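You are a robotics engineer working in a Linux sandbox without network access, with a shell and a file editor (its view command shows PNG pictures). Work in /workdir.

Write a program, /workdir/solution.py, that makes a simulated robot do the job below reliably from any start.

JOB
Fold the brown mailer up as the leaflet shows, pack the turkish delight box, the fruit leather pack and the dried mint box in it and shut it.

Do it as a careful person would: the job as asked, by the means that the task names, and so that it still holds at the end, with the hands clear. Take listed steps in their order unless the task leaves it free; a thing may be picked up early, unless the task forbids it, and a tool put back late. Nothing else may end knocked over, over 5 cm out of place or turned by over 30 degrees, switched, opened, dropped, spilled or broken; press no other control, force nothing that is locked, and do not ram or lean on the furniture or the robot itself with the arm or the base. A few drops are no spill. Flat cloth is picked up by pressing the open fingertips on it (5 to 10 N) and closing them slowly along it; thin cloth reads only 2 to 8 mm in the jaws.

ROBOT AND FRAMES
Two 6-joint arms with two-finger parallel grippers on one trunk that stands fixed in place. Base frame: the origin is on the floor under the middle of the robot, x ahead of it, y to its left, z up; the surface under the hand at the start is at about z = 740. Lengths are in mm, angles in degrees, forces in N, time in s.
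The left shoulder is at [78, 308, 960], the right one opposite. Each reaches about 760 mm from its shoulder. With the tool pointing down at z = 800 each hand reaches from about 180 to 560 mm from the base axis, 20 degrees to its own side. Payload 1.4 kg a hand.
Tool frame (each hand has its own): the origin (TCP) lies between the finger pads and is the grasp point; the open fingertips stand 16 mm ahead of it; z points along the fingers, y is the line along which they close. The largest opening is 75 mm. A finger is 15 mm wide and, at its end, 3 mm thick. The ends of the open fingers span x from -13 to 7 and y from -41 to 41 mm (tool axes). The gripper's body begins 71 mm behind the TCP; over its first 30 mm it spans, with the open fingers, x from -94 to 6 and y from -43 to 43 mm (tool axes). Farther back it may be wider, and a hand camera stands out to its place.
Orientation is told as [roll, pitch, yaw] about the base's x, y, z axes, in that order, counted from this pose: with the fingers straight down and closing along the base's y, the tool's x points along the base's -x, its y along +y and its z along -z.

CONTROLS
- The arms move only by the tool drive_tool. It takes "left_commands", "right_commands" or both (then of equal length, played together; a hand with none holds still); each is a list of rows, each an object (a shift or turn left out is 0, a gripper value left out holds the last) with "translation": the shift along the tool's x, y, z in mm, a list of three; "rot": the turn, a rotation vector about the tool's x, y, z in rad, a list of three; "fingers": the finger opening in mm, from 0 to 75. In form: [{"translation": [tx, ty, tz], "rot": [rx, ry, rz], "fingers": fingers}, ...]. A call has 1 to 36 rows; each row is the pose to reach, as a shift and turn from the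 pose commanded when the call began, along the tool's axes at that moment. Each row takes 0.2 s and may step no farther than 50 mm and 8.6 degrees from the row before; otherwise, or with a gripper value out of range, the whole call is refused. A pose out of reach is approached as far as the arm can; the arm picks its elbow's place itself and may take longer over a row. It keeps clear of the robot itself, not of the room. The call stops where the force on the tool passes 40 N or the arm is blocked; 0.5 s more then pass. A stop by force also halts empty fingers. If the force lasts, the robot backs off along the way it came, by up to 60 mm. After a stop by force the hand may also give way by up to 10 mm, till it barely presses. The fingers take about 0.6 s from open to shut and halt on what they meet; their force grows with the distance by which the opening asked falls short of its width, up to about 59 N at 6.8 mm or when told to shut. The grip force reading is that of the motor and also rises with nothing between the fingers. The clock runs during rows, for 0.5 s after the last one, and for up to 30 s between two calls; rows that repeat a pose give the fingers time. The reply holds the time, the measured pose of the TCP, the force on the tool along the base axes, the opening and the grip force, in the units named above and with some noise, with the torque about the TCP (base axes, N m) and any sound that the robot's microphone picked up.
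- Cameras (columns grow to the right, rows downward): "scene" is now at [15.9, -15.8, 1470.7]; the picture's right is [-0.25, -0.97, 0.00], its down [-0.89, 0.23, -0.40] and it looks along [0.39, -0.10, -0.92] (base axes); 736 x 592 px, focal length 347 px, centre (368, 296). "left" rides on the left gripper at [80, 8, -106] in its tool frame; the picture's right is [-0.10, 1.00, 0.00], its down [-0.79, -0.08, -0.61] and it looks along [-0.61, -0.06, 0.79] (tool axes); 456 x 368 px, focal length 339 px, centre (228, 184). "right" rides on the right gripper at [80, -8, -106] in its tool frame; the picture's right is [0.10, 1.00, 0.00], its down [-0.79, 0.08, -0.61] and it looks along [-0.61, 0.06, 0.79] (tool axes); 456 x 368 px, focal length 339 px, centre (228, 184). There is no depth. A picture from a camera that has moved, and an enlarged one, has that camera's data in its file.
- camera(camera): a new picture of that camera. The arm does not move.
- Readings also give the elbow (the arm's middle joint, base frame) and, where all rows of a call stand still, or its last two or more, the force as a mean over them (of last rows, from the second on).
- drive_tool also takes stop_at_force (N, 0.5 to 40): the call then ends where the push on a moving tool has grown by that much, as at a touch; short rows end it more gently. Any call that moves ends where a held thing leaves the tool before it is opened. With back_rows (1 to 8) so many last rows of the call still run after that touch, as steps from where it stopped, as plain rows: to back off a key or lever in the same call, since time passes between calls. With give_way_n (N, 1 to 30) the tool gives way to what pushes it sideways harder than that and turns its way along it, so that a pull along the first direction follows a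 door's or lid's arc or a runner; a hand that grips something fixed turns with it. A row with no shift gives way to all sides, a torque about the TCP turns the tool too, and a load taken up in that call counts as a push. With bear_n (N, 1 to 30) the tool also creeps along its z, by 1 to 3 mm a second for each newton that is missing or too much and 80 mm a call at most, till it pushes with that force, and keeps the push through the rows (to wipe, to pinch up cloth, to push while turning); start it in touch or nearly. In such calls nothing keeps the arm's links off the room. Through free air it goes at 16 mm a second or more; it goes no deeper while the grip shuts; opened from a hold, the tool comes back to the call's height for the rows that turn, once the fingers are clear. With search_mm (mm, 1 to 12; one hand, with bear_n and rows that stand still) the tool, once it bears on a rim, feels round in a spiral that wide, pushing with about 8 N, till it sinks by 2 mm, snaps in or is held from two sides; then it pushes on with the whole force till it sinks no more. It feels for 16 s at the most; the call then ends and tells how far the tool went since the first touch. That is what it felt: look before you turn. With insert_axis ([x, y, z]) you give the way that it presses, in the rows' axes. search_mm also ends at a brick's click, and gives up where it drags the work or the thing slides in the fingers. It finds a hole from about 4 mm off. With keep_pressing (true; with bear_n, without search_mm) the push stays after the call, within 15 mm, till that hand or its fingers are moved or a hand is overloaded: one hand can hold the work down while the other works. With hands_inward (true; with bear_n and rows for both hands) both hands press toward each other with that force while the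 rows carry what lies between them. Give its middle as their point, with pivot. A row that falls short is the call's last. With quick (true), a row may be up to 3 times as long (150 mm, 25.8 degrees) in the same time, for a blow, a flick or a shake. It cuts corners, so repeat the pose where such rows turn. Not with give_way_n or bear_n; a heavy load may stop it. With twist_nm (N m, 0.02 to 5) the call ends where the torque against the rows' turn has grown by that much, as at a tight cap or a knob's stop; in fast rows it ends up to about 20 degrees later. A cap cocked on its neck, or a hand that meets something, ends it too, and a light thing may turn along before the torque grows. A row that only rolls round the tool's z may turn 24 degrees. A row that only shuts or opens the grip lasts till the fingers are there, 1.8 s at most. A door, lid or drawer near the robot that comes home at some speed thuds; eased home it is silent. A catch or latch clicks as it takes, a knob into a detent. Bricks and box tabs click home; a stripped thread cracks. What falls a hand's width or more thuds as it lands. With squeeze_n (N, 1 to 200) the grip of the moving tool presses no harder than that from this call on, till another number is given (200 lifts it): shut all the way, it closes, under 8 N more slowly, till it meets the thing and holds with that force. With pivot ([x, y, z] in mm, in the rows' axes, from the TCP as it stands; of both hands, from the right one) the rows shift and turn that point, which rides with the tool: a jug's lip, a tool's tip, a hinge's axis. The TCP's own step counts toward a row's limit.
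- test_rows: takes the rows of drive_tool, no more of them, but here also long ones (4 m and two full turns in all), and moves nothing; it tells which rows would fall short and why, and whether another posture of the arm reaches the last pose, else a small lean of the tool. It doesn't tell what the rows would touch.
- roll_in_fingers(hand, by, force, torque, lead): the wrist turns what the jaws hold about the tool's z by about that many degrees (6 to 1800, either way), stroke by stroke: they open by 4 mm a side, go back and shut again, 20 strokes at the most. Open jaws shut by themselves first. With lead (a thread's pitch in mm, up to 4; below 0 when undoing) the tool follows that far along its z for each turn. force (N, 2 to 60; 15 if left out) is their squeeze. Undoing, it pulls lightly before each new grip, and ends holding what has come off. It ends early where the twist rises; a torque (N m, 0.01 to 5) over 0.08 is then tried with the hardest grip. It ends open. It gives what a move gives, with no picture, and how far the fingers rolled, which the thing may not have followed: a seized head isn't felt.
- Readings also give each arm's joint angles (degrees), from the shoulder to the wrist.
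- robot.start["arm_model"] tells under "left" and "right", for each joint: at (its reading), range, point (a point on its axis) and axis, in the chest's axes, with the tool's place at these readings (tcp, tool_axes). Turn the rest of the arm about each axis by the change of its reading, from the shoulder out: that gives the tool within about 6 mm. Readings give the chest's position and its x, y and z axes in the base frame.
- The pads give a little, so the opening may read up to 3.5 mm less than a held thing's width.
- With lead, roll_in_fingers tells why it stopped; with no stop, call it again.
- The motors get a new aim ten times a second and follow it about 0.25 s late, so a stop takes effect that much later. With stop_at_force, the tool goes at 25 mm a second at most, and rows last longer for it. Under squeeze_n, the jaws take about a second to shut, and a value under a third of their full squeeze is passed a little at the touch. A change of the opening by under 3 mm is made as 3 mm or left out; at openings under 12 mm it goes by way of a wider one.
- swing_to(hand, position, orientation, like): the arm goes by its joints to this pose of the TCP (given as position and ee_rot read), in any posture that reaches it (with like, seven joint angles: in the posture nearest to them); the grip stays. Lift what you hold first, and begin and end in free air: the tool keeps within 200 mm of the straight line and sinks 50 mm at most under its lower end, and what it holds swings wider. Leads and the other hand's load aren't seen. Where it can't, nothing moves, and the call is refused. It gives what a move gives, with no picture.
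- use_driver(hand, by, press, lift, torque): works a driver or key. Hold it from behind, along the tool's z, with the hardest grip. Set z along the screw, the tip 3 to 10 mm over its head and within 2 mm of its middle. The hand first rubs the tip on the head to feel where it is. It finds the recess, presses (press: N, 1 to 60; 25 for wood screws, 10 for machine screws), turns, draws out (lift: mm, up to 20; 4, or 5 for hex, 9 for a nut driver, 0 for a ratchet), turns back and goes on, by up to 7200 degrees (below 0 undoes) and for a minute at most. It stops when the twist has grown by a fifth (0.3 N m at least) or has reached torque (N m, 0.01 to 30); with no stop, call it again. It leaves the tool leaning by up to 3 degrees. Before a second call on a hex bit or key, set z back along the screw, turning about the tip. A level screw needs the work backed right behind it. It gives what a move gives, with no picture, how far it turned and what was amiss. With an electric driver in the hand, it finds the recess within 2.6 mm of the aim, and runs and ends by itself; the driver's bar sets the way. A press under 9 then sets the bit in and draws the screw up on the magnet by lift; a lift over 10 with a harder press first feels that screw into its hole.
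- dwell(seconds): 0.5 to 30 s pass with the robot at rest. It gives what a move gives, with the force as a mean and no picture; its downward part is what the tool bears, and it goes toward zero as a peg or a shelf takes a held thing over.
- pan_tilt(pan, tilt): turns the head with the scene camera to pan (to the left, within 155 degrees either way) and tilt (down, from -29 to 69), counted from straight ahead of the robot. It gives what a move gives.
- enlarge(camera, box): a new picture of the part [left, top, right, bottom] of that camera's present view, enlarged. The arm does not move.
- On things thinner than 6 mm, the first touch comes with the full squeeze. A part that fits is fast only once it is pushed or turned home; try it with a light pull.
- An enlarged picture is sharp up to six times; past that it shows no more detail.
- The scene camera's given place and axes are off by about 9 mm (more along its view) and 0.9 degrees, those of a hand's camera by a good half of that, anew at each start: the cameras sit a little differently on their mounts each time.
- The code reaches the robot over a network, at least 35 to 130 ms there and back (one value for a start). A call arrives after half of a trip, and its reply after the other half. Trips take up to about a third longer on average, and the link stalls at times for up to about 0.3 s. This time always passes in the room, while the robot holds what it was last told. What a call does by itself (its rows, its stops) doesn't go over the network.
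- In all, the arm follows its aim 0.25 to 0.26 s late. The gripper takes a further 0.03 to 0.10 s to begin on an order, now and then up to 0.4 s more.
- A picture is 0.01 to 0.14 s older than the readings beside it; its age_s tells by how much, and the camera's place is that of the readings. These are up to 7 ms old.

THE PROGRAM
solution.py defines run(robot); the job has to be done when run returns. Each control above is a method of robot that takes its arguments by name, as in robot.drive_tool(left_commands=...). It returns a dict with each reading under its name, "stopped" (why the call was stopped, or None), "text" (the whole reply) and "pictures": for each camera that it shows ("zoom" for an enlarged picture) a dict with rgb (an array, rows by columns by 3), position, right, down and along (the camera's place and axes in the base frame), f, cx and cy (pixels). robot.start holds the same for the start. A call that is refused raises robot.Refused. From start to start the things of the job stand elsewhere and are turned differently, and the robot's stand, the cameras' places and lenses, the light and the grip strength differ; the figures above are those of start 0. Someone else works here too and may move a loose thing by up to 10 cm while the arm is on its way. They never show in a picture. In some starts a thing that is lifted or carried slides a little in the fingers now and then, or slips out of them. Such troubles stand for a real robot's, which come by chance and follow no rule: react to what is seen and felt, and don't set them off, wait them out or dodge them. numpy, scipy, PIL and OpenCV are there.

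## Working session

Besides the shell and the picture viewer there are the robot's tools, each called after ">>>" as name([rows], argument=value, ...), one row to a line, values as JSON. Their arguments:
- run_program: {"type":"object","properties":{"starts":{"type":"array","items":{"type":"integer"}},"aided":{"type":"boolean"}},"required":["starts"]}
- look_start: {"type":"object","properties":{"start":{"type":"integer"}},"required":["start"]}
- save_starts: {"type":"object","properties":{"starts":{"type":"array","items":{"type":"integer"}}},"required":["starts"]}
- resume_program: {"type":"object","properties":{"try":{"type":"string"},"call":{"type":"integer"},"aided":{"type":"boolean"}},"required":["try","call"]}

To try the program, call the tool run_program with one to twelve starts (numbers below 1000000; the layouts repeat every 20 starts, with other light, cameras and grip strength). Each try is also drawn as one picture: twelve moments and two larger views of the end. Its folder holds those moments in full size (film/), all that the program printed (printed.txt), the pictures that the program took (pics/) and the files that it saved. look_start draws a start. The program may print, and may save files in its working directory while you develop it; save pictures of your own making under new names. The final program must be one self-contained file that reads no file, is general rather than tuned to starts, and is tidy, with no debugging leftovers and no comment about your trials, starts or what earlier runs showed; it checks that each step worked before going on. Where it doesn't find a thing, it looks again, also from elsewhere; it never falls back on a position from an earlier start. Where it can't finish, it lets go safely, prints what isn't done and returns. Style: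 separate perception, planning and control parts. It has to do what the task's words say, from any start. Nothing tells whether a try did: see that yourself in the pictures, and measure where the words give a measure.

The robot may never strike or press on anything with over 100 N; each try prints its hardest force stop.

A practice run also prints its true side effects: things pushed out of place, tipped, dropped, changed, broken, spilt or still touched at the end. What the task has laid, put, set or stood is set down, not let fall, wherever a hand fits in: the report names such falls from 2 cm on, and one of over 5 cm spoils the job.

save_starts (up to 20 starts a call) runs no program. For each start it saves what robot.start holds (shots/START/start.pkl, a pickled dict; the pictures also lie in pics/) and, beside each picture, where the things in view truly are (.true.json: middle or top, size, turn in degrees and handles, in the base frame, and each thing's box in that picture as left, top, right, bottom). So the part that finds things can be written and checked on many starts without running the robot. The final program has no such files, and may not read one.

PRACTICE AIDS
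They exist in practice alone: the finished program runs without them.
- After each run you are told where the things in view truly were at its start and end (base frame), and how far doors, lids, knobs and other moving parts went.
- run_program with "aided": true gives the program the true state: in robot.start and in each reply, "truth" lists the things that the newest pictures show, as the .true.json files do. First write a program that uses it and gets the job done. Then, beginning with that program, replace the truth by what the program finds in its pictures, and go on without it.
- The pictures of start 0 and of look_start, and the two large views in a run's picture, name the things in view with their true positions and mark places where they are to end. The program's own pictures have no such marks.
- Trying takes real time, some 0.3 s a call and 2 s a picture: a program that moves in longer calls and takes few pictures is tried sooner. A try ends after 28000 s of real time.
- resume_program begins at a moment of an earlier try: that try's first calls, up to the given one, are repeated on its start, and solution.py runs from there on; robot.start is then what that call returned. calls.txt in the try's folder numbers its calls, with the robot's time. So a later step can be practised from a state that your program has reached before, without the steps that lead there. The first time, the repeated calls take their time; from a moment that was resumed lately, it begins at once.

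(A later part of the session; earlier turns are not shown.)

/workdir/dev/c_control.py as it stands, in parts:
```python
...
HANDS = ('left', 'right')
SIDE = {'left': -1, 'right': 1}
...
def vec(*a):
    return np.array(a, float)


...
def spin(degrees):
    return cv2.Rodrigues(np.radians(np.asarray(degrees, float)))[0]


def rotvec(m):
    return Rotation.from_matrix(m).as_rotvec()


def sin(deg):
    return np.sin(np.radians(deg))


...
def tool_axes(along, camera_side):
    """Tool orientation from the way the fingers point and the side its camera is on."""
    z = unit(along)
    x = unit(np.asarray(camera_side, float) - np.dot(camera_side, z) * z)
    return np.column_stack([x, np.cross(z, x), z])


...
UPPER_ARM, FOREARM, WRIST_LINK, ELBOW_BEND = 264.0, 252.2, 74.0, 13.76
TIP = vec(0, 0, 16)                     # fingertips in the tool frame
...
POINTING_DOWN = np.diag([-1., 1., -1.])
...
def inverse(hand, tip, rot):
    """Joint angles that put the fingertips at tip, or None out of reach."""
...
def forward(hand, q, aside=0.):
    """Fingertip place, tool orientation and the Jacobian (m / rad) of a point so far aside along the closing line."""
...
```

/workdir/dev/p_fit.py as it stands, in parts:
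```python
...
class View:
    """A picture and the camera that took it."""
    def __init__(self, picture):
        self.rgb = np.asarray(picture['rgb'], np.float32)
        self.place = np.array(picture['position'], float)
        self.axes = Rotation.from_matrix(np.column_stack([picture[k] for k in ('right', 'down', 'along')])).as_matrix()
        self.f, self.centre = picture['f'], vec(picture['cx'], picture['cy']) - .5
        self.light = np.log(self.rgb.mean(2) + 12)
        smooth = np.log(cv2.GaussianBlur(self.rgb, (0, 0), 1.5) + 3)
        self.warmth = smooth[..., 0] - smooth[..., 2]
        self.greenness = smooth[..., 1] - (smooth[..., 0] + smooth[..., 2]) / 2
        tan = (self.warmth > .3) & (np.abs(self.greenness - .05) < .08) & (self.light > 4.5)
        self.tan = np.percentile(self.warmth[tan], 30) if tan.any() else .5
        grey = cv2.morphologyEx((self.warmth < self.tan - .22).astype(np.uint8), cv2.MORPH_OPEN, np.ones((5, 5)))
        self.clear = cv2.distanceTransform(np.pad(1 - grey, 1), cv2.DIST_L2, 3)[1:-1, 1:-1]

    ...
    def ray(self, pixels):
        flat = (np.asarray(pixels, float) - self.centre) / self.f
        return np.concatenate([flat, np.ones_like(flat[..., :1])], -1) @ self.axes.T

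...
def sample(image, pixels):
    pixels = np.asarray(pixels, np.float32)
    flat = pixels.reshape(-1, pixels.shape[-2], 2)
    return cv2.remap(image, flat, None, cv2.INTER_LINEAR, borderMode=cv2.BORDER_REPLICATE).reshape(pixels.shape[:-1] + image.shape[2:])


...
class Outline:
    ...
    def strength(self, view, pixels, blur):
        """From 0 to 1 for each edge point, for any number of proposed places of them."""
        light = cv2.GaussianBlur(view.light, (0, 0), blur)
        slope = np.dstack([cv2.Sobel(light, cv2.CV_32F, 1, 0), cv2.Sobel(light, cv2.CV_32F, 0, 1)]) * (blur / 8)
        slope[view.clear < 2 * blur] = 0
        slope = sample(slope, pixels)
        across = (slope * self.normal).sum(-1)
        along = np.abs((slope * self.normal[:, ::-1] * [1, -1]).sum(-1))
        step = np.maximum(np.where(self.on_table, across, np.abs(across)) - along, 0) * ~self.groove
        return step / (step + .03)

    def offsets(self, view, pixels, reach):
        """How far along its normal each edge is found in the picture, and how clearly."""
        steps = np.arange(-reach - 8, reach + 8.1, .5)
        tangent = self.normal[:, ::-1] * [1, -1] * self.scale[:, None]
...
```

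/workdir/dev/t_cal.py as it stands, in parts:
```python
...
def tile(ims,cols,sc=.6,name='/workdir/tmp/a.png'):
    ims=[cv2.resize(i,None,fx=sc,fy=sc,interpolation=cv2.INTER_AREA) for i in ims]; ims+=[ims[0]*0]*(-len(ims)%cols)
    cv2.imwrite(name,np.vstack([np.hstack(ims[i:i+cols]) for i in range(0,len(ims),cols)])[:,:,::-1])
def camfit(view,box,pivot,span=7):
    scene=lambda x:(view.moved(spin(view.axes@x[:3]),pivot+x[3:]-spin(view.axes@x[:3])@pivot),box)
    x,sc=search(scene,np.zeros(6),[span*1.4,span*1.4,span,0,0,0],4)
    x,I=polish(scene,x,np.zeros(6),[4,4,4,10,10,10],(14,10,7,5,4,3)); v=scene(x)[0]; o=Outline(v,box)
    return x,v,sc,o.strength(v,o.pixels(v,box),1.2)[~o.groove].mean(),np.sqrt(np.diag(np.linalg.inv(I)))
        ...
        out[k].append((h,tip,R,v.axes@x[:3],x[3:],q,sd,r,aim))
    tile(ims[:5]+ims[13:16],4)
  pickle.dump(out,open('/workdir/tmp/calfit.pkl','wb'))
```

View /workdir/tmp/a.png

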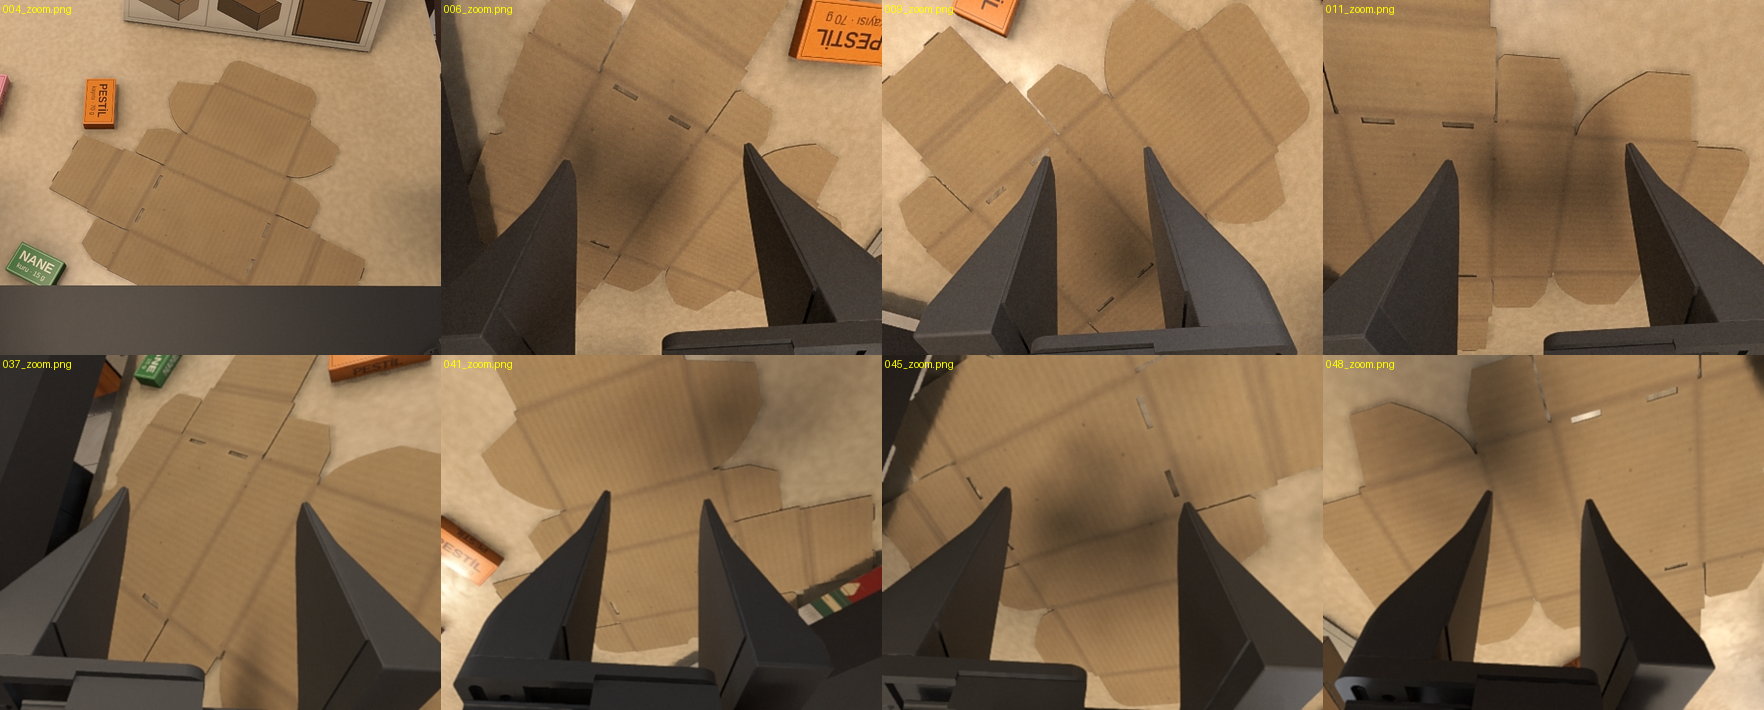

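```bash
cd /workdir; sed -i 's/cv2.resize(i,None,fx=sc,fy=sc,interpolation=cv2.INTER_AREA)/cv2.resize(i,(int(736*sc),int(592*sc)),interpolation=cv2.INTER_AREA)/; s/tile(ims\[:5\]+ims\[13:16\],4)/tile(ims[:2]+ims[12:19],3,.8)/' dev/t_cal.py; python3 dev/t_cal.py 14 >/dev/null
```

```text
(no output)
```

View /workdir/tmp/a.png

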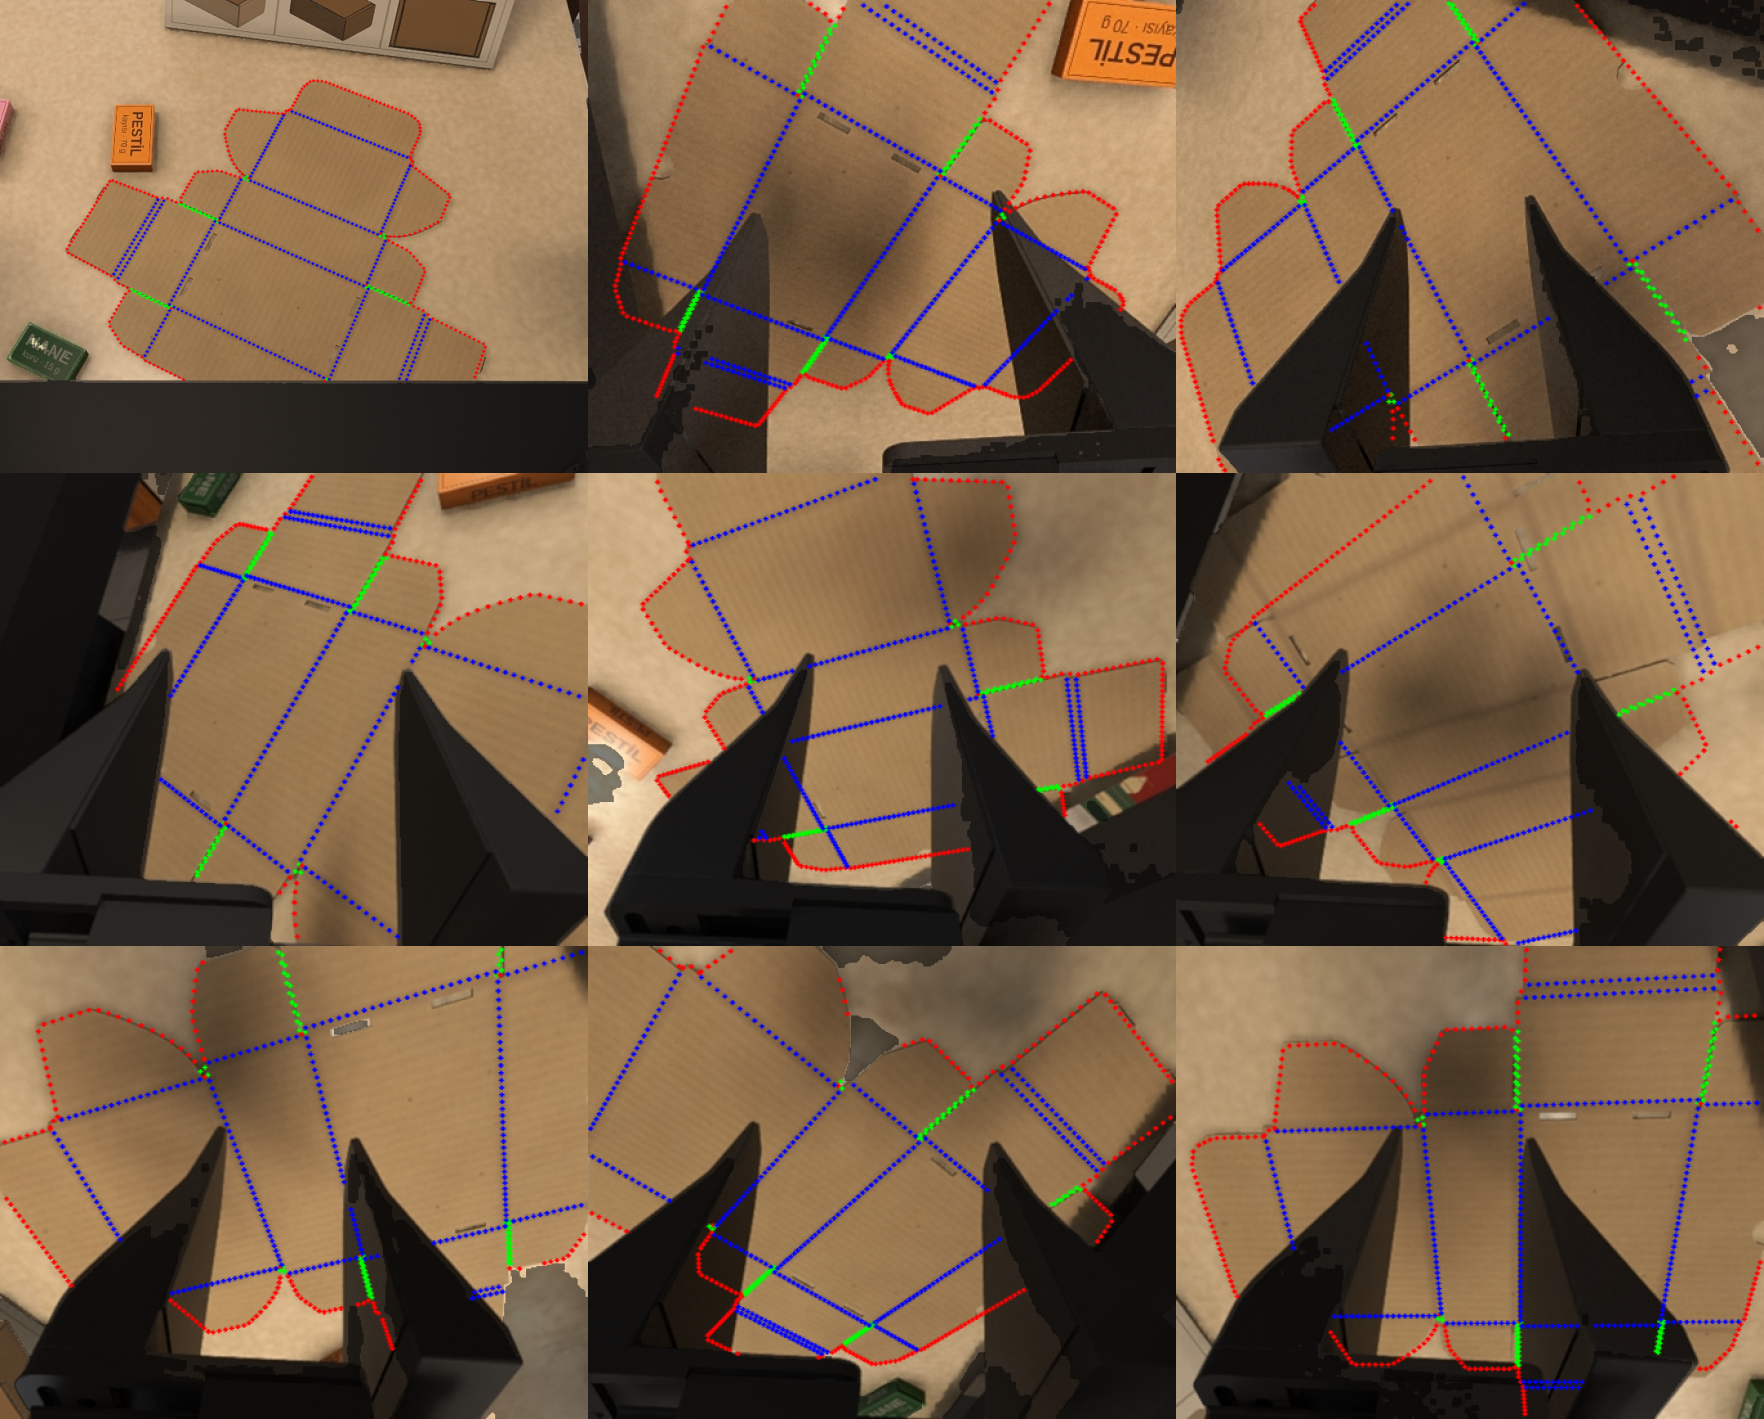

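```bash
cd /workdir; python3 - <<'E'
p='/workdir/dev/p_fit.py'; s=open(p).read()
s=s.replace("""        grey = cv2.morphologyEx((self.warmth < self.tan - .22).astype(np.uint8), cv2.MORPH_OPEN, np.ones((5, 5)))
""","""        dark = self.light < (np.median(self.light[tan]) if tan.any() else 5) - .8
        grey = self.warmth < self.tan + np.where(dark, .15, -.22)
        grey = cv2.morphologyEx(grey.astype(np.uint8), cv2.MORPH_OPEN, np.ones((5, 5)))
""")
s=s.replace("""        step = np.maximum(np.where(self.on_table, across, np.abs(across)) - along, 0) * ~self.groove
        return step / (step + .03)
""","""        step = np.maximum(np.where(self.on_table, across, np.abs(across)) - along, 0)
        aside = self.normal * (2 * blur + 3 * self.scale[:, None])
        groove = np.minimum(sample(light, pixels + aside), sample(light, pixels - aside)) - sample(light, pixels)
        step = np.where(self.groove, np.maximum(groove, 0) * (slope != 0).any(-1) * .7, step)
        return step / (step + .03)
""")
open(p,'w').write(s)
E
sed -i 's/x,sc=search(scene,np.zeros(6),\[span\*1.4,span\*1.4,span,0,0,0\],4)/x,sc=search(scene,np.zeros(6),[span*1.4,span*1.4,span,0,0,0],3)/' dev/t_cal.py
python3 dev/t_cal.py 14 7 19 1 2 27 > tmp/cal.txt; cat > dev/t_cal2.py <<'E'
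import pickle,sys
for f in ('c_control','b_model'): exec(open(f'/workdir/dev/{f}.py').read())
np.set_printoptions(precision=1, suppress=True, linewidth=200)
O=pickle.load(open('/workdir/tmp/calfit.pkl','rb'))
def jac(h,q):
    t0,R0,_=forward(h,q); J=[]
    for i in range(6):
        t,R,_=forward(h,q+.01*np.eye(6)[i]); J.append(np.r_[np.degrees(rotvec(R@R0.T)),t-t0]/.01)
    return np.array(J).T
for k,L in O.items():
  for hand in HANDS:
    rows=[r for r in L if r[0]==hand and r[5]>.28]; A=[];b=[]
    for h,tip,R,dr,dt,q,sd,r,aim in rows:
        Q=inverse(h,tip,R); M=np.zeros((6,6)); M[:3,:3]=R; M[3:,3:]=R
        A.append(np.hstack([jac(h,Q),M])); b.append(np.r_[dr,dt])
    A=np.array(A); b=np.array(b); W=np.r_[[1/.25]*3,[1/1.]*3]; P=np.diag(1/np.r_[[2]*6,[.5]*3,[4]*3]); w=np.ones(len(b))
    for it in range(8):
        x=np.linalg.lstsq(np.vstack([(A*W[:,None]*w[:,None,None]).reshape(-1,12),P]),np.r_[(b*W*w[:,None]).ravel(),np.zeros(12)],rcond=None)[0]; e=b-A@x; w=1/np.sqrt(1+((e*W)**2).mean(1)/4)
    print(k,hand,len(rows),'joints',x[:6].round(2),'mount',x[6:9],x[9:],'med res',np.median(np.abs(e),0).round(2),'raw',np.median(np.abs(b),0))
    if k in sys.argv[1:]:
        for r,ee in zip(rows,e): print('     ',inverse(hand,r[1],r[2]),ee,round(r[5],2))
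E
python3 dev/t_cal2.py 14 7; grep scene tmp/cal.txt
```

```text
14 left 12 joints [ 1.3 -0.3  0.3 -1.   2.8  0.2] mount [ 0.1 -0.  -0. ] [2.6 0.2 4.4] med res [0.1 0.2 0.2 0.7 0.5 0.8] raw [1.2 2.6 1.  2.9 1.3 2.6]
      [ 51.2  29.1  80.8  74.7  96.2 -26.4] [-0.   0.1  0.2  1.  -0.6  0. ] 0.48
      [ 58.2  26.2  87.9  54.9 112.8 -92.2] [ 0.3  0.3  0.   0.7 -0.7 -0.9] 0.5
      [ 44.6  44.9  67.   66.7  93.9 -59.2] [ 0.3 -0.  -0.2 -0.1 -0.5  1.2] 0.51
      [ 49.8  25.4  92.7  51.4  93.2 -73.8] [ 0.1 -0.   0.   0.7  0.5 -0.2] 0.45
      [ 55.3  36.7  82.3  54.7  97.1 -30. ] [ 0.8 -0.3  0.5 -0.7 -0.1  0.4] 0.53
      [ 42.5  32.7  80.6  66.9  89.8 -34.8] [ 0.  -0.1 -0.  -0.1 -0.3  0.1] 0.45
      [ 45.5  19.3  96.6  64.6  92.3 -31.1] [-0.  -0.   0.2 -0.3  0.1  0.7] 0.44
      [ 37.   25.7  81.5  71.6  88.  -56.4] [-0.2 -0.3 -0.1 -1.6 -0.9  1.2] 0.46
      [ 51.1  33.7  80.6  65.4  89.4 -45.7] [ 0.  -0.3  0.3 -0.3  1.  -0.3] 0.49
      [ 44.7  42.3  67.5  67.9  91.7 -60. ] [-0.3 -0.1 -0.1 -0.7 -0.5 -1.2] 0.53
      [ 52.   27.7  92.2  44.6  93.7 -99.5] [ 0.   0.3 -0.2  1.  -0.5 -1.4] 0.43
      [24.5 38.3 98.  57.7 38.8 48.4] [-0.5 -0.9  0.3 -1.6  1.2  1.4] 0.48
14 right 12 joints [-1.3  2.1 -4.3  6.1  1.6  0.1] mount [ 0.2 -0.3 -0. ] [-1.7  3.2  7.9] med res [0.1 0.3 0.1 1.2 1.6 0.9] raw [ 3.   2.4  1.2  2.6 10.9  2.5]
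      [ 0.7 46.7 90.6 74.8 31.6 82.2] [-0.   0.3  0.1  1.9  0.2  3.3] 0.54
      [  26.7   12.4  100.2   57.9   92.7 -105. ] [-0.   0.6  0.   1.8  3.6 -2.4] 0.51
      [43.8 38.6 76.4 73.9 77.8 99. ] [-1.3  0.2 -0.7  6.8  7.4  1.7] 0.36
      [ 31.9  18.1 103.8  61.1  88.3 -12.3] [-0.2  0.1  0.   0.8  1.5 -0.1] 0.47
      [ 25.2   3.5 119.5  51.7  90.6 -76.3] [-0.1  0.3  0.3  0.2  0.5 -0.9] 0.4
      [ 35.9  16.6 106.4  64.1  98.  -20.8] [ 0.5 -0.6 -0.   1.3 -1.8 -1.1] 0.46
      [ 28.3  25.9  95.5  60.8  91.1 -56.5] [-0.1 -0.1  0.1  1.1  1.9  2.4] 0.41
      [ 22.6  17.6 106.3  65.5  76.5 -19.4] [-0.1 -0.1  0.1  0.9 -1.1  0.3] 0.39
      [  61.5   25.9   99.8   51.1  120.4 -106.8] [ 0.6 -0.5 -0.1 -1.5 -7.   0.4] 0.47
      [ 61.8  30.2  87.4  71.7 124.7 -68.4] [-0.1 -0.6 -0.2  1.  -0.1 -0.6] 0.46
      [ 43.2   7.5 119.1  50.5  98.6 -43.5] [-0.2  0.3  0.2 -1.  -4.7 -0.9] 0.43
      [  18.9    5.   125.4   38.4   85.8 -100.1] [-0.1  0.3  0.3 -2.   1.2 -0.2] 0.38
7 left 12 joints [-0.   0.1  0.   0.6  0.8  0.9] mount [ 0.2 -0.3 -0.1] [ 2.8  6.3 -8.4] med res [0.1 0.1 0.1 0.9 1.7 1.1] raw [0.7 0.4 1.1 5.  6.1 9.2]
      [ 50.7   6.8 126.3  18.9 107.4 -78.5] [-0.2  0.1 -0.2  0.2  3.1 -1.7] 0.49
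      [ 41.8  25.8  85.8  71.8  96.3 -35.8] [ 0.1 -0.1 -0.   1.  -2.4  0.6] 0.49
      [  49.4   19.2   98.    48.1  110.7 -101.7] [-0.1  0.2  0.1  0.5  1.3 -1.1] 0.5
      [ 33.1  35.9  81.8  59.8  93.3 -70.9] [ 0.1  0.1 -0.2  1.4 -1.8  1.3] 0.5
      [ 38.7  27.4  90.   52.   91.4 -84.8] [-0.2 -0.   0.2  0.7  2.1 -0.9] 0.53
      [37.7 24.9 93.7 55.2 70.1 50.8] [ 0.3  0.   0.  -1.8 -1.   1.1] 0.48
      [ 40.9  33.7  87.2  51.   95.  -44.1] [0.4 0.5 0.1 1.8 1.4 1.6] 0.5
      [ 31.5  27.3  89.6  63.9  89.7 -46.1] [-0.  -0.1 -0.1  0.8 -1.7  1.4] 0.49
      [ 49.2  30.4  75.6  71.2  81.8 104.8] [-0.1 -0.4 -0.  -1.3  0.6 -1.2] 0.46
      [ 38.1  16.1 100.8  63.2  92.2 -37.8] [ 0.  -0.  -0.  -0.4 -1.7  0.2] 0.43
      [ 58.7  15.1 116.   40.9 117.4 -33. ] [ 0.4 -0.1  0.2 -0.9  2.2 -1.9] 0.56
      [ 25.6  24.7  83.   71.2  88.  -67.5] [-0.1 -0.1 -0.   1.4 -2.   1. ] 0.43
7 right 12 joints [-0.5 -0.7  0.8 -0.2 -0.7  0.3] mount [-0.6 -0.3 -0.1] [4.9 7.7 1. ] med res [0.1 0.2 0.2 0.7 0.8 0.6] raw [1.  0.5 0.7 9.4 4.6 0.5]
      [  40.    19.3   93.9   56.4  100.6 -105.6] [ 0.   0.2 -0.   1.2 -1.8  0.3] 0.44
      [40.8 23.  87.3 70.6 81.2 65. ] [ 0.2 -0.2  0.1 -0.1 -0.8 -0.5] 0.45
      [ 8.6 50.8 80.7 67.  28.  97.3] [ 0.1 -0.2  0.2  3.6  0.6 -0.3] 0.52
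      [ 39.4  21.5 101.4  56.3  91.2 -11.1] [-0.   0.  -0.3 -0.4 -0.1 -0.2] 0.48
      [ 32.3  26.8  81.2  63.4  93.9 -99. ] [0.  0.1 0.2 0.2 0.3 1.2] 0.48
      [39.6 33.6 82.5 68.3 87.6 -5.3] [-0.  -0.2 -0.3  0.2 -0.6 -1. ] 0.45
      [49.7 33.9 84.7 59.6 91.6 81. ] [-0.   0.2  0.1 -0.5 -0.8 -1. ] 0.51
      [ 28.4  19.1 100.5  55.1  90.3 -73.4] [-0.1  0.2  0.2  0.8  0.9  1.5] 0.55
      [ 42.4  20.4 101.8  57.9  88.7  -4.8] [-0.  -0.3 -0.4 -1.1 -0.6 -0.5] 0.51
      [ 39.1  35.9  77.5  73.9  97.5 -16.9] [ 0.1 -0.2 -0.  -0.8  2.4 -0.6] 0.44
      [48.  37.5 77.9 65.9 87.6 67.2] [ 0.3  0.1  0.1 -0.5 -1.9 -0.3] 0.52
      [ 35.7  41.9  70.   71.1  90.8 -49. ] [-0.5 -0.1  0.2 -0.9  2.3  1. ] 0.47
19 left 12 joints [-1.6  2.4 -3.4  5.5  0.9  0.9] mount [-0.3  0.3 -0. ] [-1.3 -2.3  8.5] med res [0.2 0.3 0.1 0.5 1.8 1.2] raw [ 4.   2.4  2.5  2.  16.   7.4]
19 right 12 joints [ 0.8 -1.2  2.  -2.4  1.7  2.4] mount [-0.1  0.4  0.1] [-2.9  0.1  4.9] med res [0.2 0.3 0.2 0.8 1.1 0.8] raw [0.9 2.2 1.6 0.4 2.9 6.3]
1 left 12 joints [ 0.6  0.2  0.1 -0.6  1.3 -1.9] mount [-0.2 -0.3  0.2] [-1.1 -5.3  3.7] med res [0.2 0.1 0.2 0.4 0.7 0.7] raw [0.7 1.5 2.4 2.1 3.6 4.9]
1 right 12 joints [ 0.1 -0.3  0.4  0.2 -0.2 -2.8] mount [ 0.  -0.2 -0.2] [ 1.   0.3 -0.7] med res [0.2 0.1 0.2 1.  0.8 0.6] raw [0.4 0.3 2.9 3.2 1.2 1.2]
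2 left 12 joints [-0.6  1.6 -1.6  2.9  1.2  0. ] mount [ 0.  -0.2  0.1] [-3.7 -6.5  0.4] med res [0.1 0.1 0.2 0.9 1.7 0.4] raw [3.1 0.8 0.6 2.9 6.6 6.4]
2 right 12 joints [-0.5  0.3 -0.5  1.5 -0.2 -1. ] mount [ 0.8 -0.1 -0. ] [-8.  -3.6  8.5] med res [0.2 0.1 0.2 0.8 2.1 1. ] raw [1.  0.8 0.6 3.5 3.4 7.8]
27 left 12 joints [0.1 0.  0.3 0.2 1.  1.2] mount [ 0.5  0.3 -0. ] [ 1.7 -4.4  0.1] med res [0.2 0.1 0.1 0.7 1.5 0.8] raw [1.3 0.3 1.3 4.8 4.8 0.9]
27 right 12 joints [-0.4 -0.9  1.1 -0.3 -0.6  0.1] mount [0.1 0.1 0. ] [ 5.3 -3.4 -5.2] med res [0.1 0.1 0.1 0.6 1.  0.6] raw [0.4 0.2 0.5 3.3 5.3 6.8]
scene [ -0.1  -0.4   0.1   4.7  -0.9 -16.5] 0.38 0.48 [0.3 0.3 0.1 3.  4.9 2.2]
scene [  0.2   0.   -0.4   7.5   5.2 -10.2] 0.41 0.56 [0.2 0.3 0.1 2.6 4.1 2.3]
scene [ 0.8 -0.4  0.6 -5.2 -1.8 -5.6] 0.43 0.49 [0.3 0.4 0.1 2.9 5.2 2.6]
scene [  0.2   0.9   0.1  10.8  -6.7 -17.6] 0.34 0.45 [0.2 0.3 0.1 2.7 4.9 2.8]
scene [ -0.   -0.   -0.3   1.7  -2.8 -15.8] 0.42 0.56 [0.2 0.3 0.1 2.4 3.9 2.3]
scene [  1.1  -0.1  -0.4 -12.1  -6.4   1.5] 0.46 0.54 [0.2 0.3 0.1 2.8 4.5 2.5]
```

```bash
cd /workdir
python3 - <<'E'
import pickle,numpy as np,cv2
ims=[]
for k in (14,7,19,2):
    D=pickle.load(open(f'/workdir/runs/081_start{k}/cal.pkl','rb'))
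    for i in (2,14):
        ims.append(cv2.resize(np.asarray(D[i][1]['rgb'],np.uint8)[125:200,105:350],None,fx=3.5,fy=3.5,interpolation=cv2.INTER_NEAREST))
cv2.imwrite('tmp/a.png',np.vstack([np.hstack(ims[i:i+2]) for i in range(0,8,2)])[:,:,::-1])
E
```

```text
(no output)
```

View /workdir/tmp/a.png

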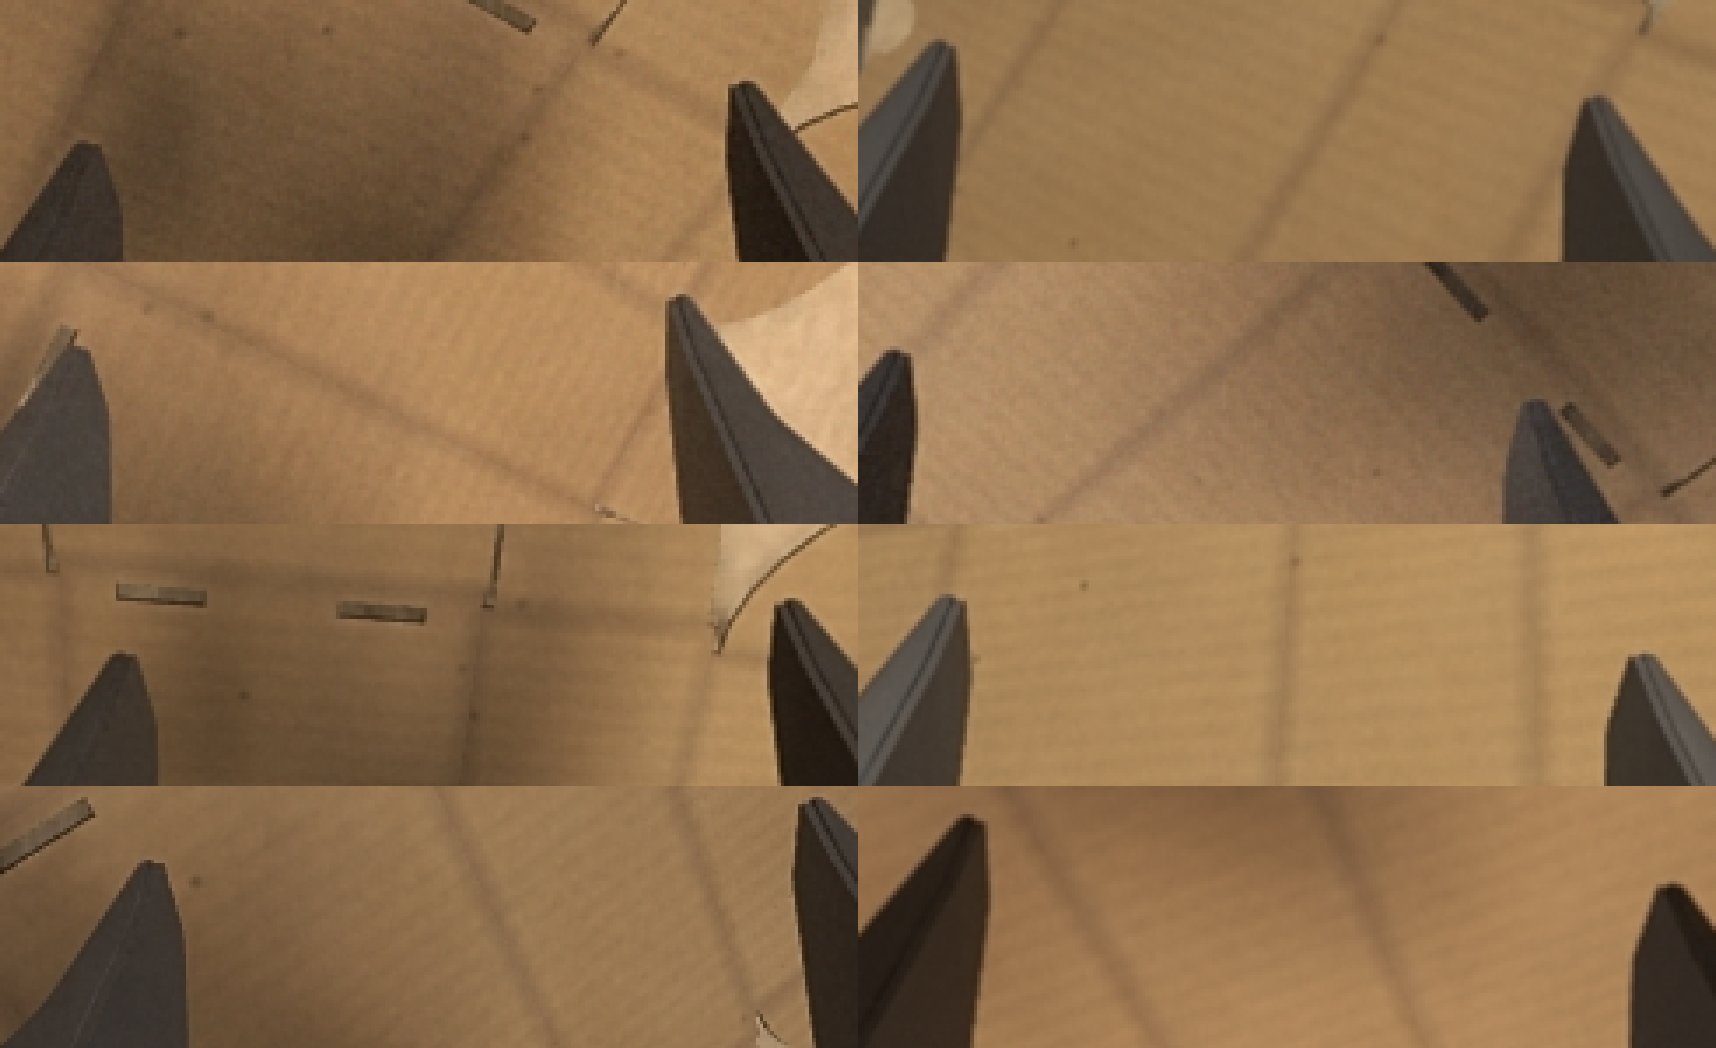

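```bash
cd /workdir; cat >> dev/p_fit.py <<'E'


def fingertips(views):
    """The pixels of both finger ends in pictures that one hand's camera took with the same opening."""
    bright = np.max([view.rgb[..., 0] - .5 * view.rgb[..., 2] for view in views], 0)
    ends = []
    for left, right in ((60, 228), (228, 396)):
        part = cv2.resize(cv2.GaussianBlur(bright[90:240, left:right], (0, 0), .7), None, fx=4, fy=4, interpolation=cv2.INTER_CUBIC)
        dark = part < (np.percentile(part, 4) + np.percentile(part, 50)) / 2
        _, labels, stats, _ = cv2.connectedComponentsWithStats(dark.astype(np.uint8))
        rows, columns = np.nonzero(labels == 1 + stats[1:, cv2.CC_STAT_AREA].argmax())
        top = rows.min() + np.argmax(np.bincount(rows - rows.min()) >= 18)
        ends.append(((columns[(rows >= top) & (rows < top + 8)].mean() - 1.5) / 4 + left, (top - 2) / 4 + 90))
    return np.array(ends)
E
cat > dev/t_cal3.py <<'E'
exec(open('/workdir/dev/t_cal.py').read().split("if __name__")[0])
from scipy.optimize import least_squares
O=pickle.load(open('/workdir/tmp/calfit.pkl','rb')); arms=[]
def pose(h,r):
    R=Rotation.from_euler('xyz',r[h+'_ee_rot'],degrees=True).as_matrix()@POINTING_DOWN; return r[h+'_position']+R@TIP,R
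for k,L in O.items():
    D=pickle.load(open(f'/workdir/runs/081_start{k}/cal.pkl','rb'))[2:]
    for hand in HANDS:
        V=[View(d[1]) for d in D if d[0]==hand and d[2][hand+'_gripper_width']>70]; d=[d for d in D if d[0]==hand][0]; tip,R=pose(hand,d[2]); v=V[0]
        px=fingertips(V); px2=fingertips(V[:3]); rays=v.ray(px)@R; cam=(v.place-tip)@R
        # ends at y=+-39 on a line along the tool's y
        A=np.column_stack([-rays[0],rays[1]]); t=np.linalg.lstsq(A,vec(0,78,0),rcond=None)[0]; mid=cam+(rays[0]*t[0]+rays[1]*t[1])/2
        t0=78/(rays[1]-rays[0])[1]; mid=cam+rays.mean(0)*t0
        print(k,hand,px.ravel(),(px2-px).ravel(),'seen at',mid)
        arms.append((k,hand,mid,[r for r in L if r[0]==hand]))
print(np.mean([a[2] for a in arms],0),np.std([a[2] for a in arms],0))
pickle.dump(arms,open('/workdir/tmp/arms.pkl','wb'))
E
python3 dev/t_cal3.py
cat > dev/t_cal4.py <<'E'
import pickle,sys
for f in ('c_control','b_model'): exec(open(f'/workdir/dev/{f}.py').read())
np.set_printoptions(precision=2, suppress=True, linewidth=200)
from scipy.optimize import least_squares
arms=pickle.load(open('/workdir/tmp/arms.pkl','rb'))
def grav(h,q):
    tip,rot,_=forward(h,q); s=SIDE[h]; J=forward(h,q,vec(-40,0,-160))[2]; t=-J[2]*9.81*.9
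    t[1]+=9.81*(1.2*.13*sin(q[1])+1.6*(.264*sin(q[1])+.15*sin(q[1]+q[2]-ELBOW_BEND))); t[2]+=9.81*1.6*.15*sin(q[1]+q[2]-ELBOW_BEND); return t
rows=[]
for i,(k,h,mid,L) in enumerate(arms):
    prev=inverse(h,vec(250,-SIDE[h]*340,950),tool_axes((0,0,-1),(-1,0,0)))
    for _,tip,R,dr,dt,qual,sd,r,aim in L:
        q=inverse(h,tip,R); Rt=spin(dr)@R
        if qual>.28: rows.append((i,h,q,np.sign(q-prev),grav(h,q),tip+dt,Rt,mid,sd))
        prev=q
def res(x,raw=False):
    play,sag,end=x[:6],x[6:12],x[12:15]; X=x[15:].reshape(-1,9); e=[]
    for i,h,q,d,g,tip,R,mid,sd in rows:
        t,Rm,_=forward(h,q+X[i,:6]-play*d+sag*g)
        e.append(np.r_[np.degrees(rotvec(R@(Rm@spin(X[i,6:])).T)),tip+R@mid-Rm@end-t])
    e=np.array(e)
    return e if raw else np.r_[(e/np.r_[.25,.25,.2,1,1,1]).ravel(),(X/np.r_[[4]*6,[.4]*3]).ravel(),sag/.5,(end-vec(5,0,0))/vec(3,1,3)]
s=least_squares(res,np.zeros(15+9*len(arms)),loss='soft_l1',max_nfev=12); x=s.x; e=res(x,True)
print('play',x[:6],'sag',x[6:12],'end',x[12:15]); print('grav mean',np.mean([r[4] for r in rows],0),np.std([r[4] for r in rows],0))
for i,a in enumerate(arms): m=[r[0]==i for r in rows]; print(a[:2],x[15:].reshape(-1,9)[i],'rms',np.sqrt((e[m]**2).mean(0)),'max',np.abs(e[m]).max(0)[3:])
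E
python3 dev/t_cal4.py
```

```text
14 left [129.2 166.  317.  148.5] [ 0.1 -0.2 -0.1  0.2] seen at [ 2.3 -1.5 -5.2]
14 right [127.8 137.  315.5 152.8] [-0.   0.   0.1  0. ] seen at [ 5.8 -2.6 -1.1]
7 left [126.2 149.2 299.  135. ] [ 0.   0.2 -0.   0. ] seen at [ 1.9 -6.3  9.2]
7 right [115.3 150.2 297.8 164.5] [ 0.   0.  -0.2  0. ] seen at [-0.9 -8.5 -0.4]
19 left [139.6 162.  330.2 147.2] [-0.  0. -0.  0.] seen at [ 3.8  3.9 -6.3]
19 right [130.4 146.  328.7 162.2] [-0.  -0.2  0.1  0. ] seen at [ 7.2  1.1 -9.3]
1 left [142.1 156.2 334.1 139.5] [-0.   0.2  0.2 -0.2] seen at [ 6.6  5.5 -5. ]
1 right [133.4 143.8 317.5 159.5] [-0.1  0.2 -0.   0. ] seen at [ 1.8 -0.5 -0.3]
2 left [147.6 146.8 337.7 129. ] [-0.   0.2 -0.   0. ] seen at [ 9.3  7.8 -1.3]
2 right [136.1 133.8 336.6 153.2] [-0.1  0.2  0.4  0. ] seen at [11.3  2.4 -8. ]
27 left [146.7 156.2 331.3 142.2] [-0.2  0.2  0.3 -0.2] seen at [ 3.2  5.9 -0.6]
27 right [147.2 144.5 321.9 160. ] [-0.   0.2 -0.3 -0.2] seen at [-0.8  3.1  6.5]
[ 4.3  0.9 -1.8] [3.7 4.7 5.3]
play [ 0.15  0.01 -0.04  0.05  0.04 -0.  ] sag [-0.    0.01 -0.06  0.9  -0.35 -0.14] end [ 4.8   0.22 -0.32]
grav mean [ 0.    8.09  4.41  0.01 -0.01  0.  ] [0.   1.42 0.23 0.14 0.07 0.01]
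('14', 'left') [ 1.3  -0.42  0.53 -0.69  2.42  0.36 -0.23  0.13  0.13] rms [0.28 0.4  0.21 0.99 0.91 0.74] max [1.89 1.32 1.46]
('14', 'right') [-1.14  2.84 -3.25  4.67  1.67  0.06  0.26 -0.37  0.22] rms [0.41 0.27 0.2  1.72 4.45 2.96] max [4.53 8.63 8.28]
('7', 'left') [-0.05  0.19  0.21  0.48  0.74  0.81  0.01 -0.29 -0.27] rms [0.2  0.25 0.13 0.92 0.84 1.16] max [2.31 1.37 2.07]
('7', 'right') [-0.44 -0.73  1.15 -0.35 -0.73 -0.22 -0.58 -0.24  0.41] rms [0.22 0.11 0.18 1.23 1.03 0.82] max [2.98 2.23 1.66]
('19', 'left') [-1.48  2.87 -3.31  5.    0.74  0.27 -0.3   0.5  -0.75] rms [0.24 0.26 0.15 0.92 1.2  1.65] max [1.92 2.15 2.72]
('19', 'right') [ 0.94 -1.42  1.54 -1.36  1.64  2.81  0.01  0.37 -0.08] rms [0.54 0.55 0.18 1.31 2.55 2.36] max [2.68 5.16 4.82]
('1', 'left') [ 0.63 -0.09  0.35 -0.42  1.15 -1.98 -0.31 -0.28  0.11] rms [0.31 0.33 0.18 1.09 0.68 1.13] max [2.25 1.15 2.54]
('1', 'right') [ 0.08 -0.24  0.23  0.48 -0.23 -2.83  0.   -0.21 -0.06] rms [0.36 0.09 0.19 0.49 1.74 1.04] max [1.13 2.85 1.92]
('2', 'left') [-0.7   1.6  -1.61  3.14  1.13 -0.53 -0.18 -0.18 -0.39] rms [0.16 0.13 0.13 1.1  1.69 1.1 ] max [2.27 3.26 2.66]
('2', 'right') [-0.43  0.44 -0.42  1.42 -0.12 -1.28  0.77 -0.03  0.33] rms [0.38 0.18 0.15 1.24 2.25 1.67] max [2.56 4.88 3.43]
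('27', 'left') [-0.01  0.09  0.27  0.42  0.99  0.34  0.39  0.24 -0.88] rms [0.13 0.13 0.14 1.15 0.82 0.99] max [2.47 1.63 1.8 ]
('27', 'right') [-0.37 -0.93  1.57 -0.64 -0.61 -0.09  0.06  0.15  0.25] rms [0.2  0.12 0.15 1.43 0.85 0.9 ] max [2.89 1.28 1.98]
```

```bash
cd /workdir; cat > dev/t_cal5.py <<'E'
exec(open('/workdir/dev/t_cal4.py').read().split('def res')[0])
for i,a in enumerate(arms):
    R_=[r for r in rows if r[0]==i]
    def res(x,raw=False):
        e=[]
        for _,h,q,d,g,tip,R,mid,sd in R_:
            t,Rm,_=forward(h,q+x[:6]-x[9:15]*d+x[15:21]*g)
            e.append(np.r_[np.degrees(rotvec(R@(Rm@spin(x[6:9])).T)),tip+R@mid-Rm@vec(4.8,0,-.3)-t])
        e=np.array(e)
        return e if raw else np.r_[(e/np.r_[.25,.25,.2,1,1,1]).ravel(),x/np.r_[[4]*6,[.4]*3,[.4]*6,.1,.1,.1,1,1,1]]
    x=least_squares(res,np.zeros(21),loss='soft_l1').x; e=res(x,True)
    print(a[:2],x[:6],'play',x[9:15],'sag',x[16:20],'rms',np.sqrt((e**2).mean(0)))
    if a[:2]==('14','right'):
        for r,ee in zip(R_,e): print('    ',r[2].round(),r[3],r[4][1:5],ee)
E
python3 dev/t_cal5.py
```

```text
('14', 'left') [ 1.38 -0.99  0.43 -0.98  2.62  0.41] play [ 0.08  0.13  0.09  0.08  0.06 -0.08] sag [ 0.06  0.02  0.55 -0.41] rms [0.31 0.28 0.17 0.87 0.63 0.78]
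('14', 'right') [-1.23  3.75 -3.72  4.74  1.61  0.24] play [ 0.24  0.18  0.03  0.05 -0.02 -0.06] sag [-0.11  0.03 -0.29 -1.38] rms [0.43 0.23 0.19 1.33 4.41 1.62]
     [ 1. 47. 91. 75. 32. 82.] [ 1.  1. -1.  1. -1.  1.] [ 9.25  3.43 -0.39  0.16] [-0.1   0.12  0.22  0.62  7.14  4.5 ]
     [  27.   12.  100.   58.   93. -105.] [ 1. -1.  1. -1.  1. -1.] [ 6.39  4.68  0.15 -0.04] [-0.08  0.3   0.26  0.39  4.65 -1.23]
     [44. 39. 76. 74. 78. 99.] [ 1.  1. -1.  1. -1.  1.] [ 9.36  4.37 -0.12  0.08] [-1.2   0.15 -0.37  4.03  7.35  0.33]
     [ 32.  18. 104.  61.  88. -12.] [-1. -1.  1. -1.  1. -1.] [ 6.76  4.27 -0.08 -0.  ] [ 0.09 -0.01 -0.26  0.79  0.93  0.6 ]
     [ 25.   4. 119.  52.  91. -76.] [-1. -1.  1. -1.  1. -1.] [ 4.89  4.39  0.07 -0.04] [-0.02  0.02  0.06  0.18 -0.06 -0.26]
     [ 36.  17. 106.  64.  98. -21.] [ 1.  1. -1.  1.  1.  1.] [ 6.47  4.19 -0.14 -0.04] [ 0.55 -0.29  0.26 -0.05 -1.89 -1.93]
     [ 28.  26.  95.  61.  91. -56.] [-1.  1. -1. -1. -1. -1.] [ 7.81  4.31 -0.05 -0.03] [-0.21  0.21 -0.14  0.56  0.56  1.31]
     [ 23.  18. 106.  66.  77. -19.] [-1. -1.  1.  1. -1.  1.] [ 6.55  4.13 -0.17  0.03] [ 0.13 -0.22  0.04 -0.46 -0.73  1.24]
     [  62.   26.  100.   51.  120. -107.] [ 1.  1. -1. -1.  1. -1.] [ 7.8   4.31  0.06 -0.13] [ 0.33 -0.47  0.07 -0.25 -7.85 -0.67]
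     [ 62.  30.  87.  72. 125. -68.] [ 1.  1. -1.  1.  1.  1.] [ 8.33  4.31 -0.14 -0.14] [-0.51 -0.28 -0.09  1.63 -2.69 -1.15]
     [ 43.   7. 119.  51.  99. -43.] [-1. -1.  1. -1. -1.  1.] [ 5.28  4.24  0.02 -0.05] [ 0.01  0.17  0.09  0.26 -5.56 -0.49]
     [  19.    5.  125.   38.   86. -100.] [-1. -1.  1. -1. -1. -1.] [ 4.96  4.27  0.17 -0.02] [-0.15 -0.1   0.07 -0.61  1.18  0.59]
('7', 'left') [-0.05  0.67 -0.05  0.53  0.79  0.78] play [ 0.18 -0.03 -0.08  0.06  0.02  0.01] sag [-0.04 -0.02  0.34  0.08] rms [0.21 0.25 0.15 1.05 0.75 0.99]
('7', 'right') [-0.43 -0.71  0.83 -0.33 -0.73 -0.11] play [ 0.17 -0.08 -0.09  0.04  0.03  0.09] sag [ 0.    0.01  0.56 -0.12] rms [0.22 0.15 0.17 1.2  0.85 0.71]
('19', 'left') [-1.38  3.51 -3.94  5.35  0.89  0.01] play [ 0.19  0.04 -0.09  0.02  0.02  0.02] sag [-0.04 -0.01  0.84 -0.02] rms [0.22 0.28 0.16 0.82 0.97 1.5 ]
('19', 'right') [ 0.97 -1.32  1.26 -1.43  1.64  2.95] play [ 0.08 -0.26 -0.02 -0.04  0.17 -0.06] sag [-0.03  0.05  2.4   0.45] rms [0.5  0.42 0.16 1.13 2.42 2.17]
('1', 'left') [ 0.63 -0.23  0.09 -0.48  1.2  -2.21] play [ 0.08 -0.01  0.03  0.08 -0.02 -0.01] sag [ 0.02  0.02  0.29 -0.03] rms [0.32 0.29 0.18 0.91 0.65 1.06]
('1', 'right') [ 0.08 -0.36 -0.02  0.47 -0.22 -2.91] play [ 0.18 -0.01  0.    0.11  0.06  0.06] sag [0.02 0.01 1.27 0.95] rms [0.36 0.11 0.19 0.49 1.55 0.88]
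('2', 'left') [-0.71  2.18 -1.82  3.18  1.19 -0.51] play [ 0.21 -0.02  0.01  0.06  0.02 -0.03] sag [-0.04 -0.02  0.28 -0.4 ] rms [0.17 0.14 0.14 1.07 1.66 0.89]
('2', 'right') [-0.43  0.53 -0.75  1.43 -0.08 -1.21] play [ 0.2  -0.01 -0.05  0.18  0.01 -0.02] sag [-0.    0.02  1.36 -0.17] rms [0.35 0.2  0.16 0.96 1.85 1.65]
('27', 'left') [ 0.02  0.23  0.24  0.41  1.03 -0.27] play [ 0.12  0.02 -0.01  0.1  -0.03 -0.04] sag [-0.01 -0.03  0.53 -0.08] rms [0.12 0.12 0.12 1.05 0.73 0.99]
('27', 'right') [-0.36 -0.85  1.05 -0.62 -0.59  0.  ] play [ 0.13 -0.1  -0.1   0.01  0.05  0.06] sag [-0.    0.05  0.54 -0.63] rms [0.21 0.14 0.15 1.19 0.88 0.65]
```

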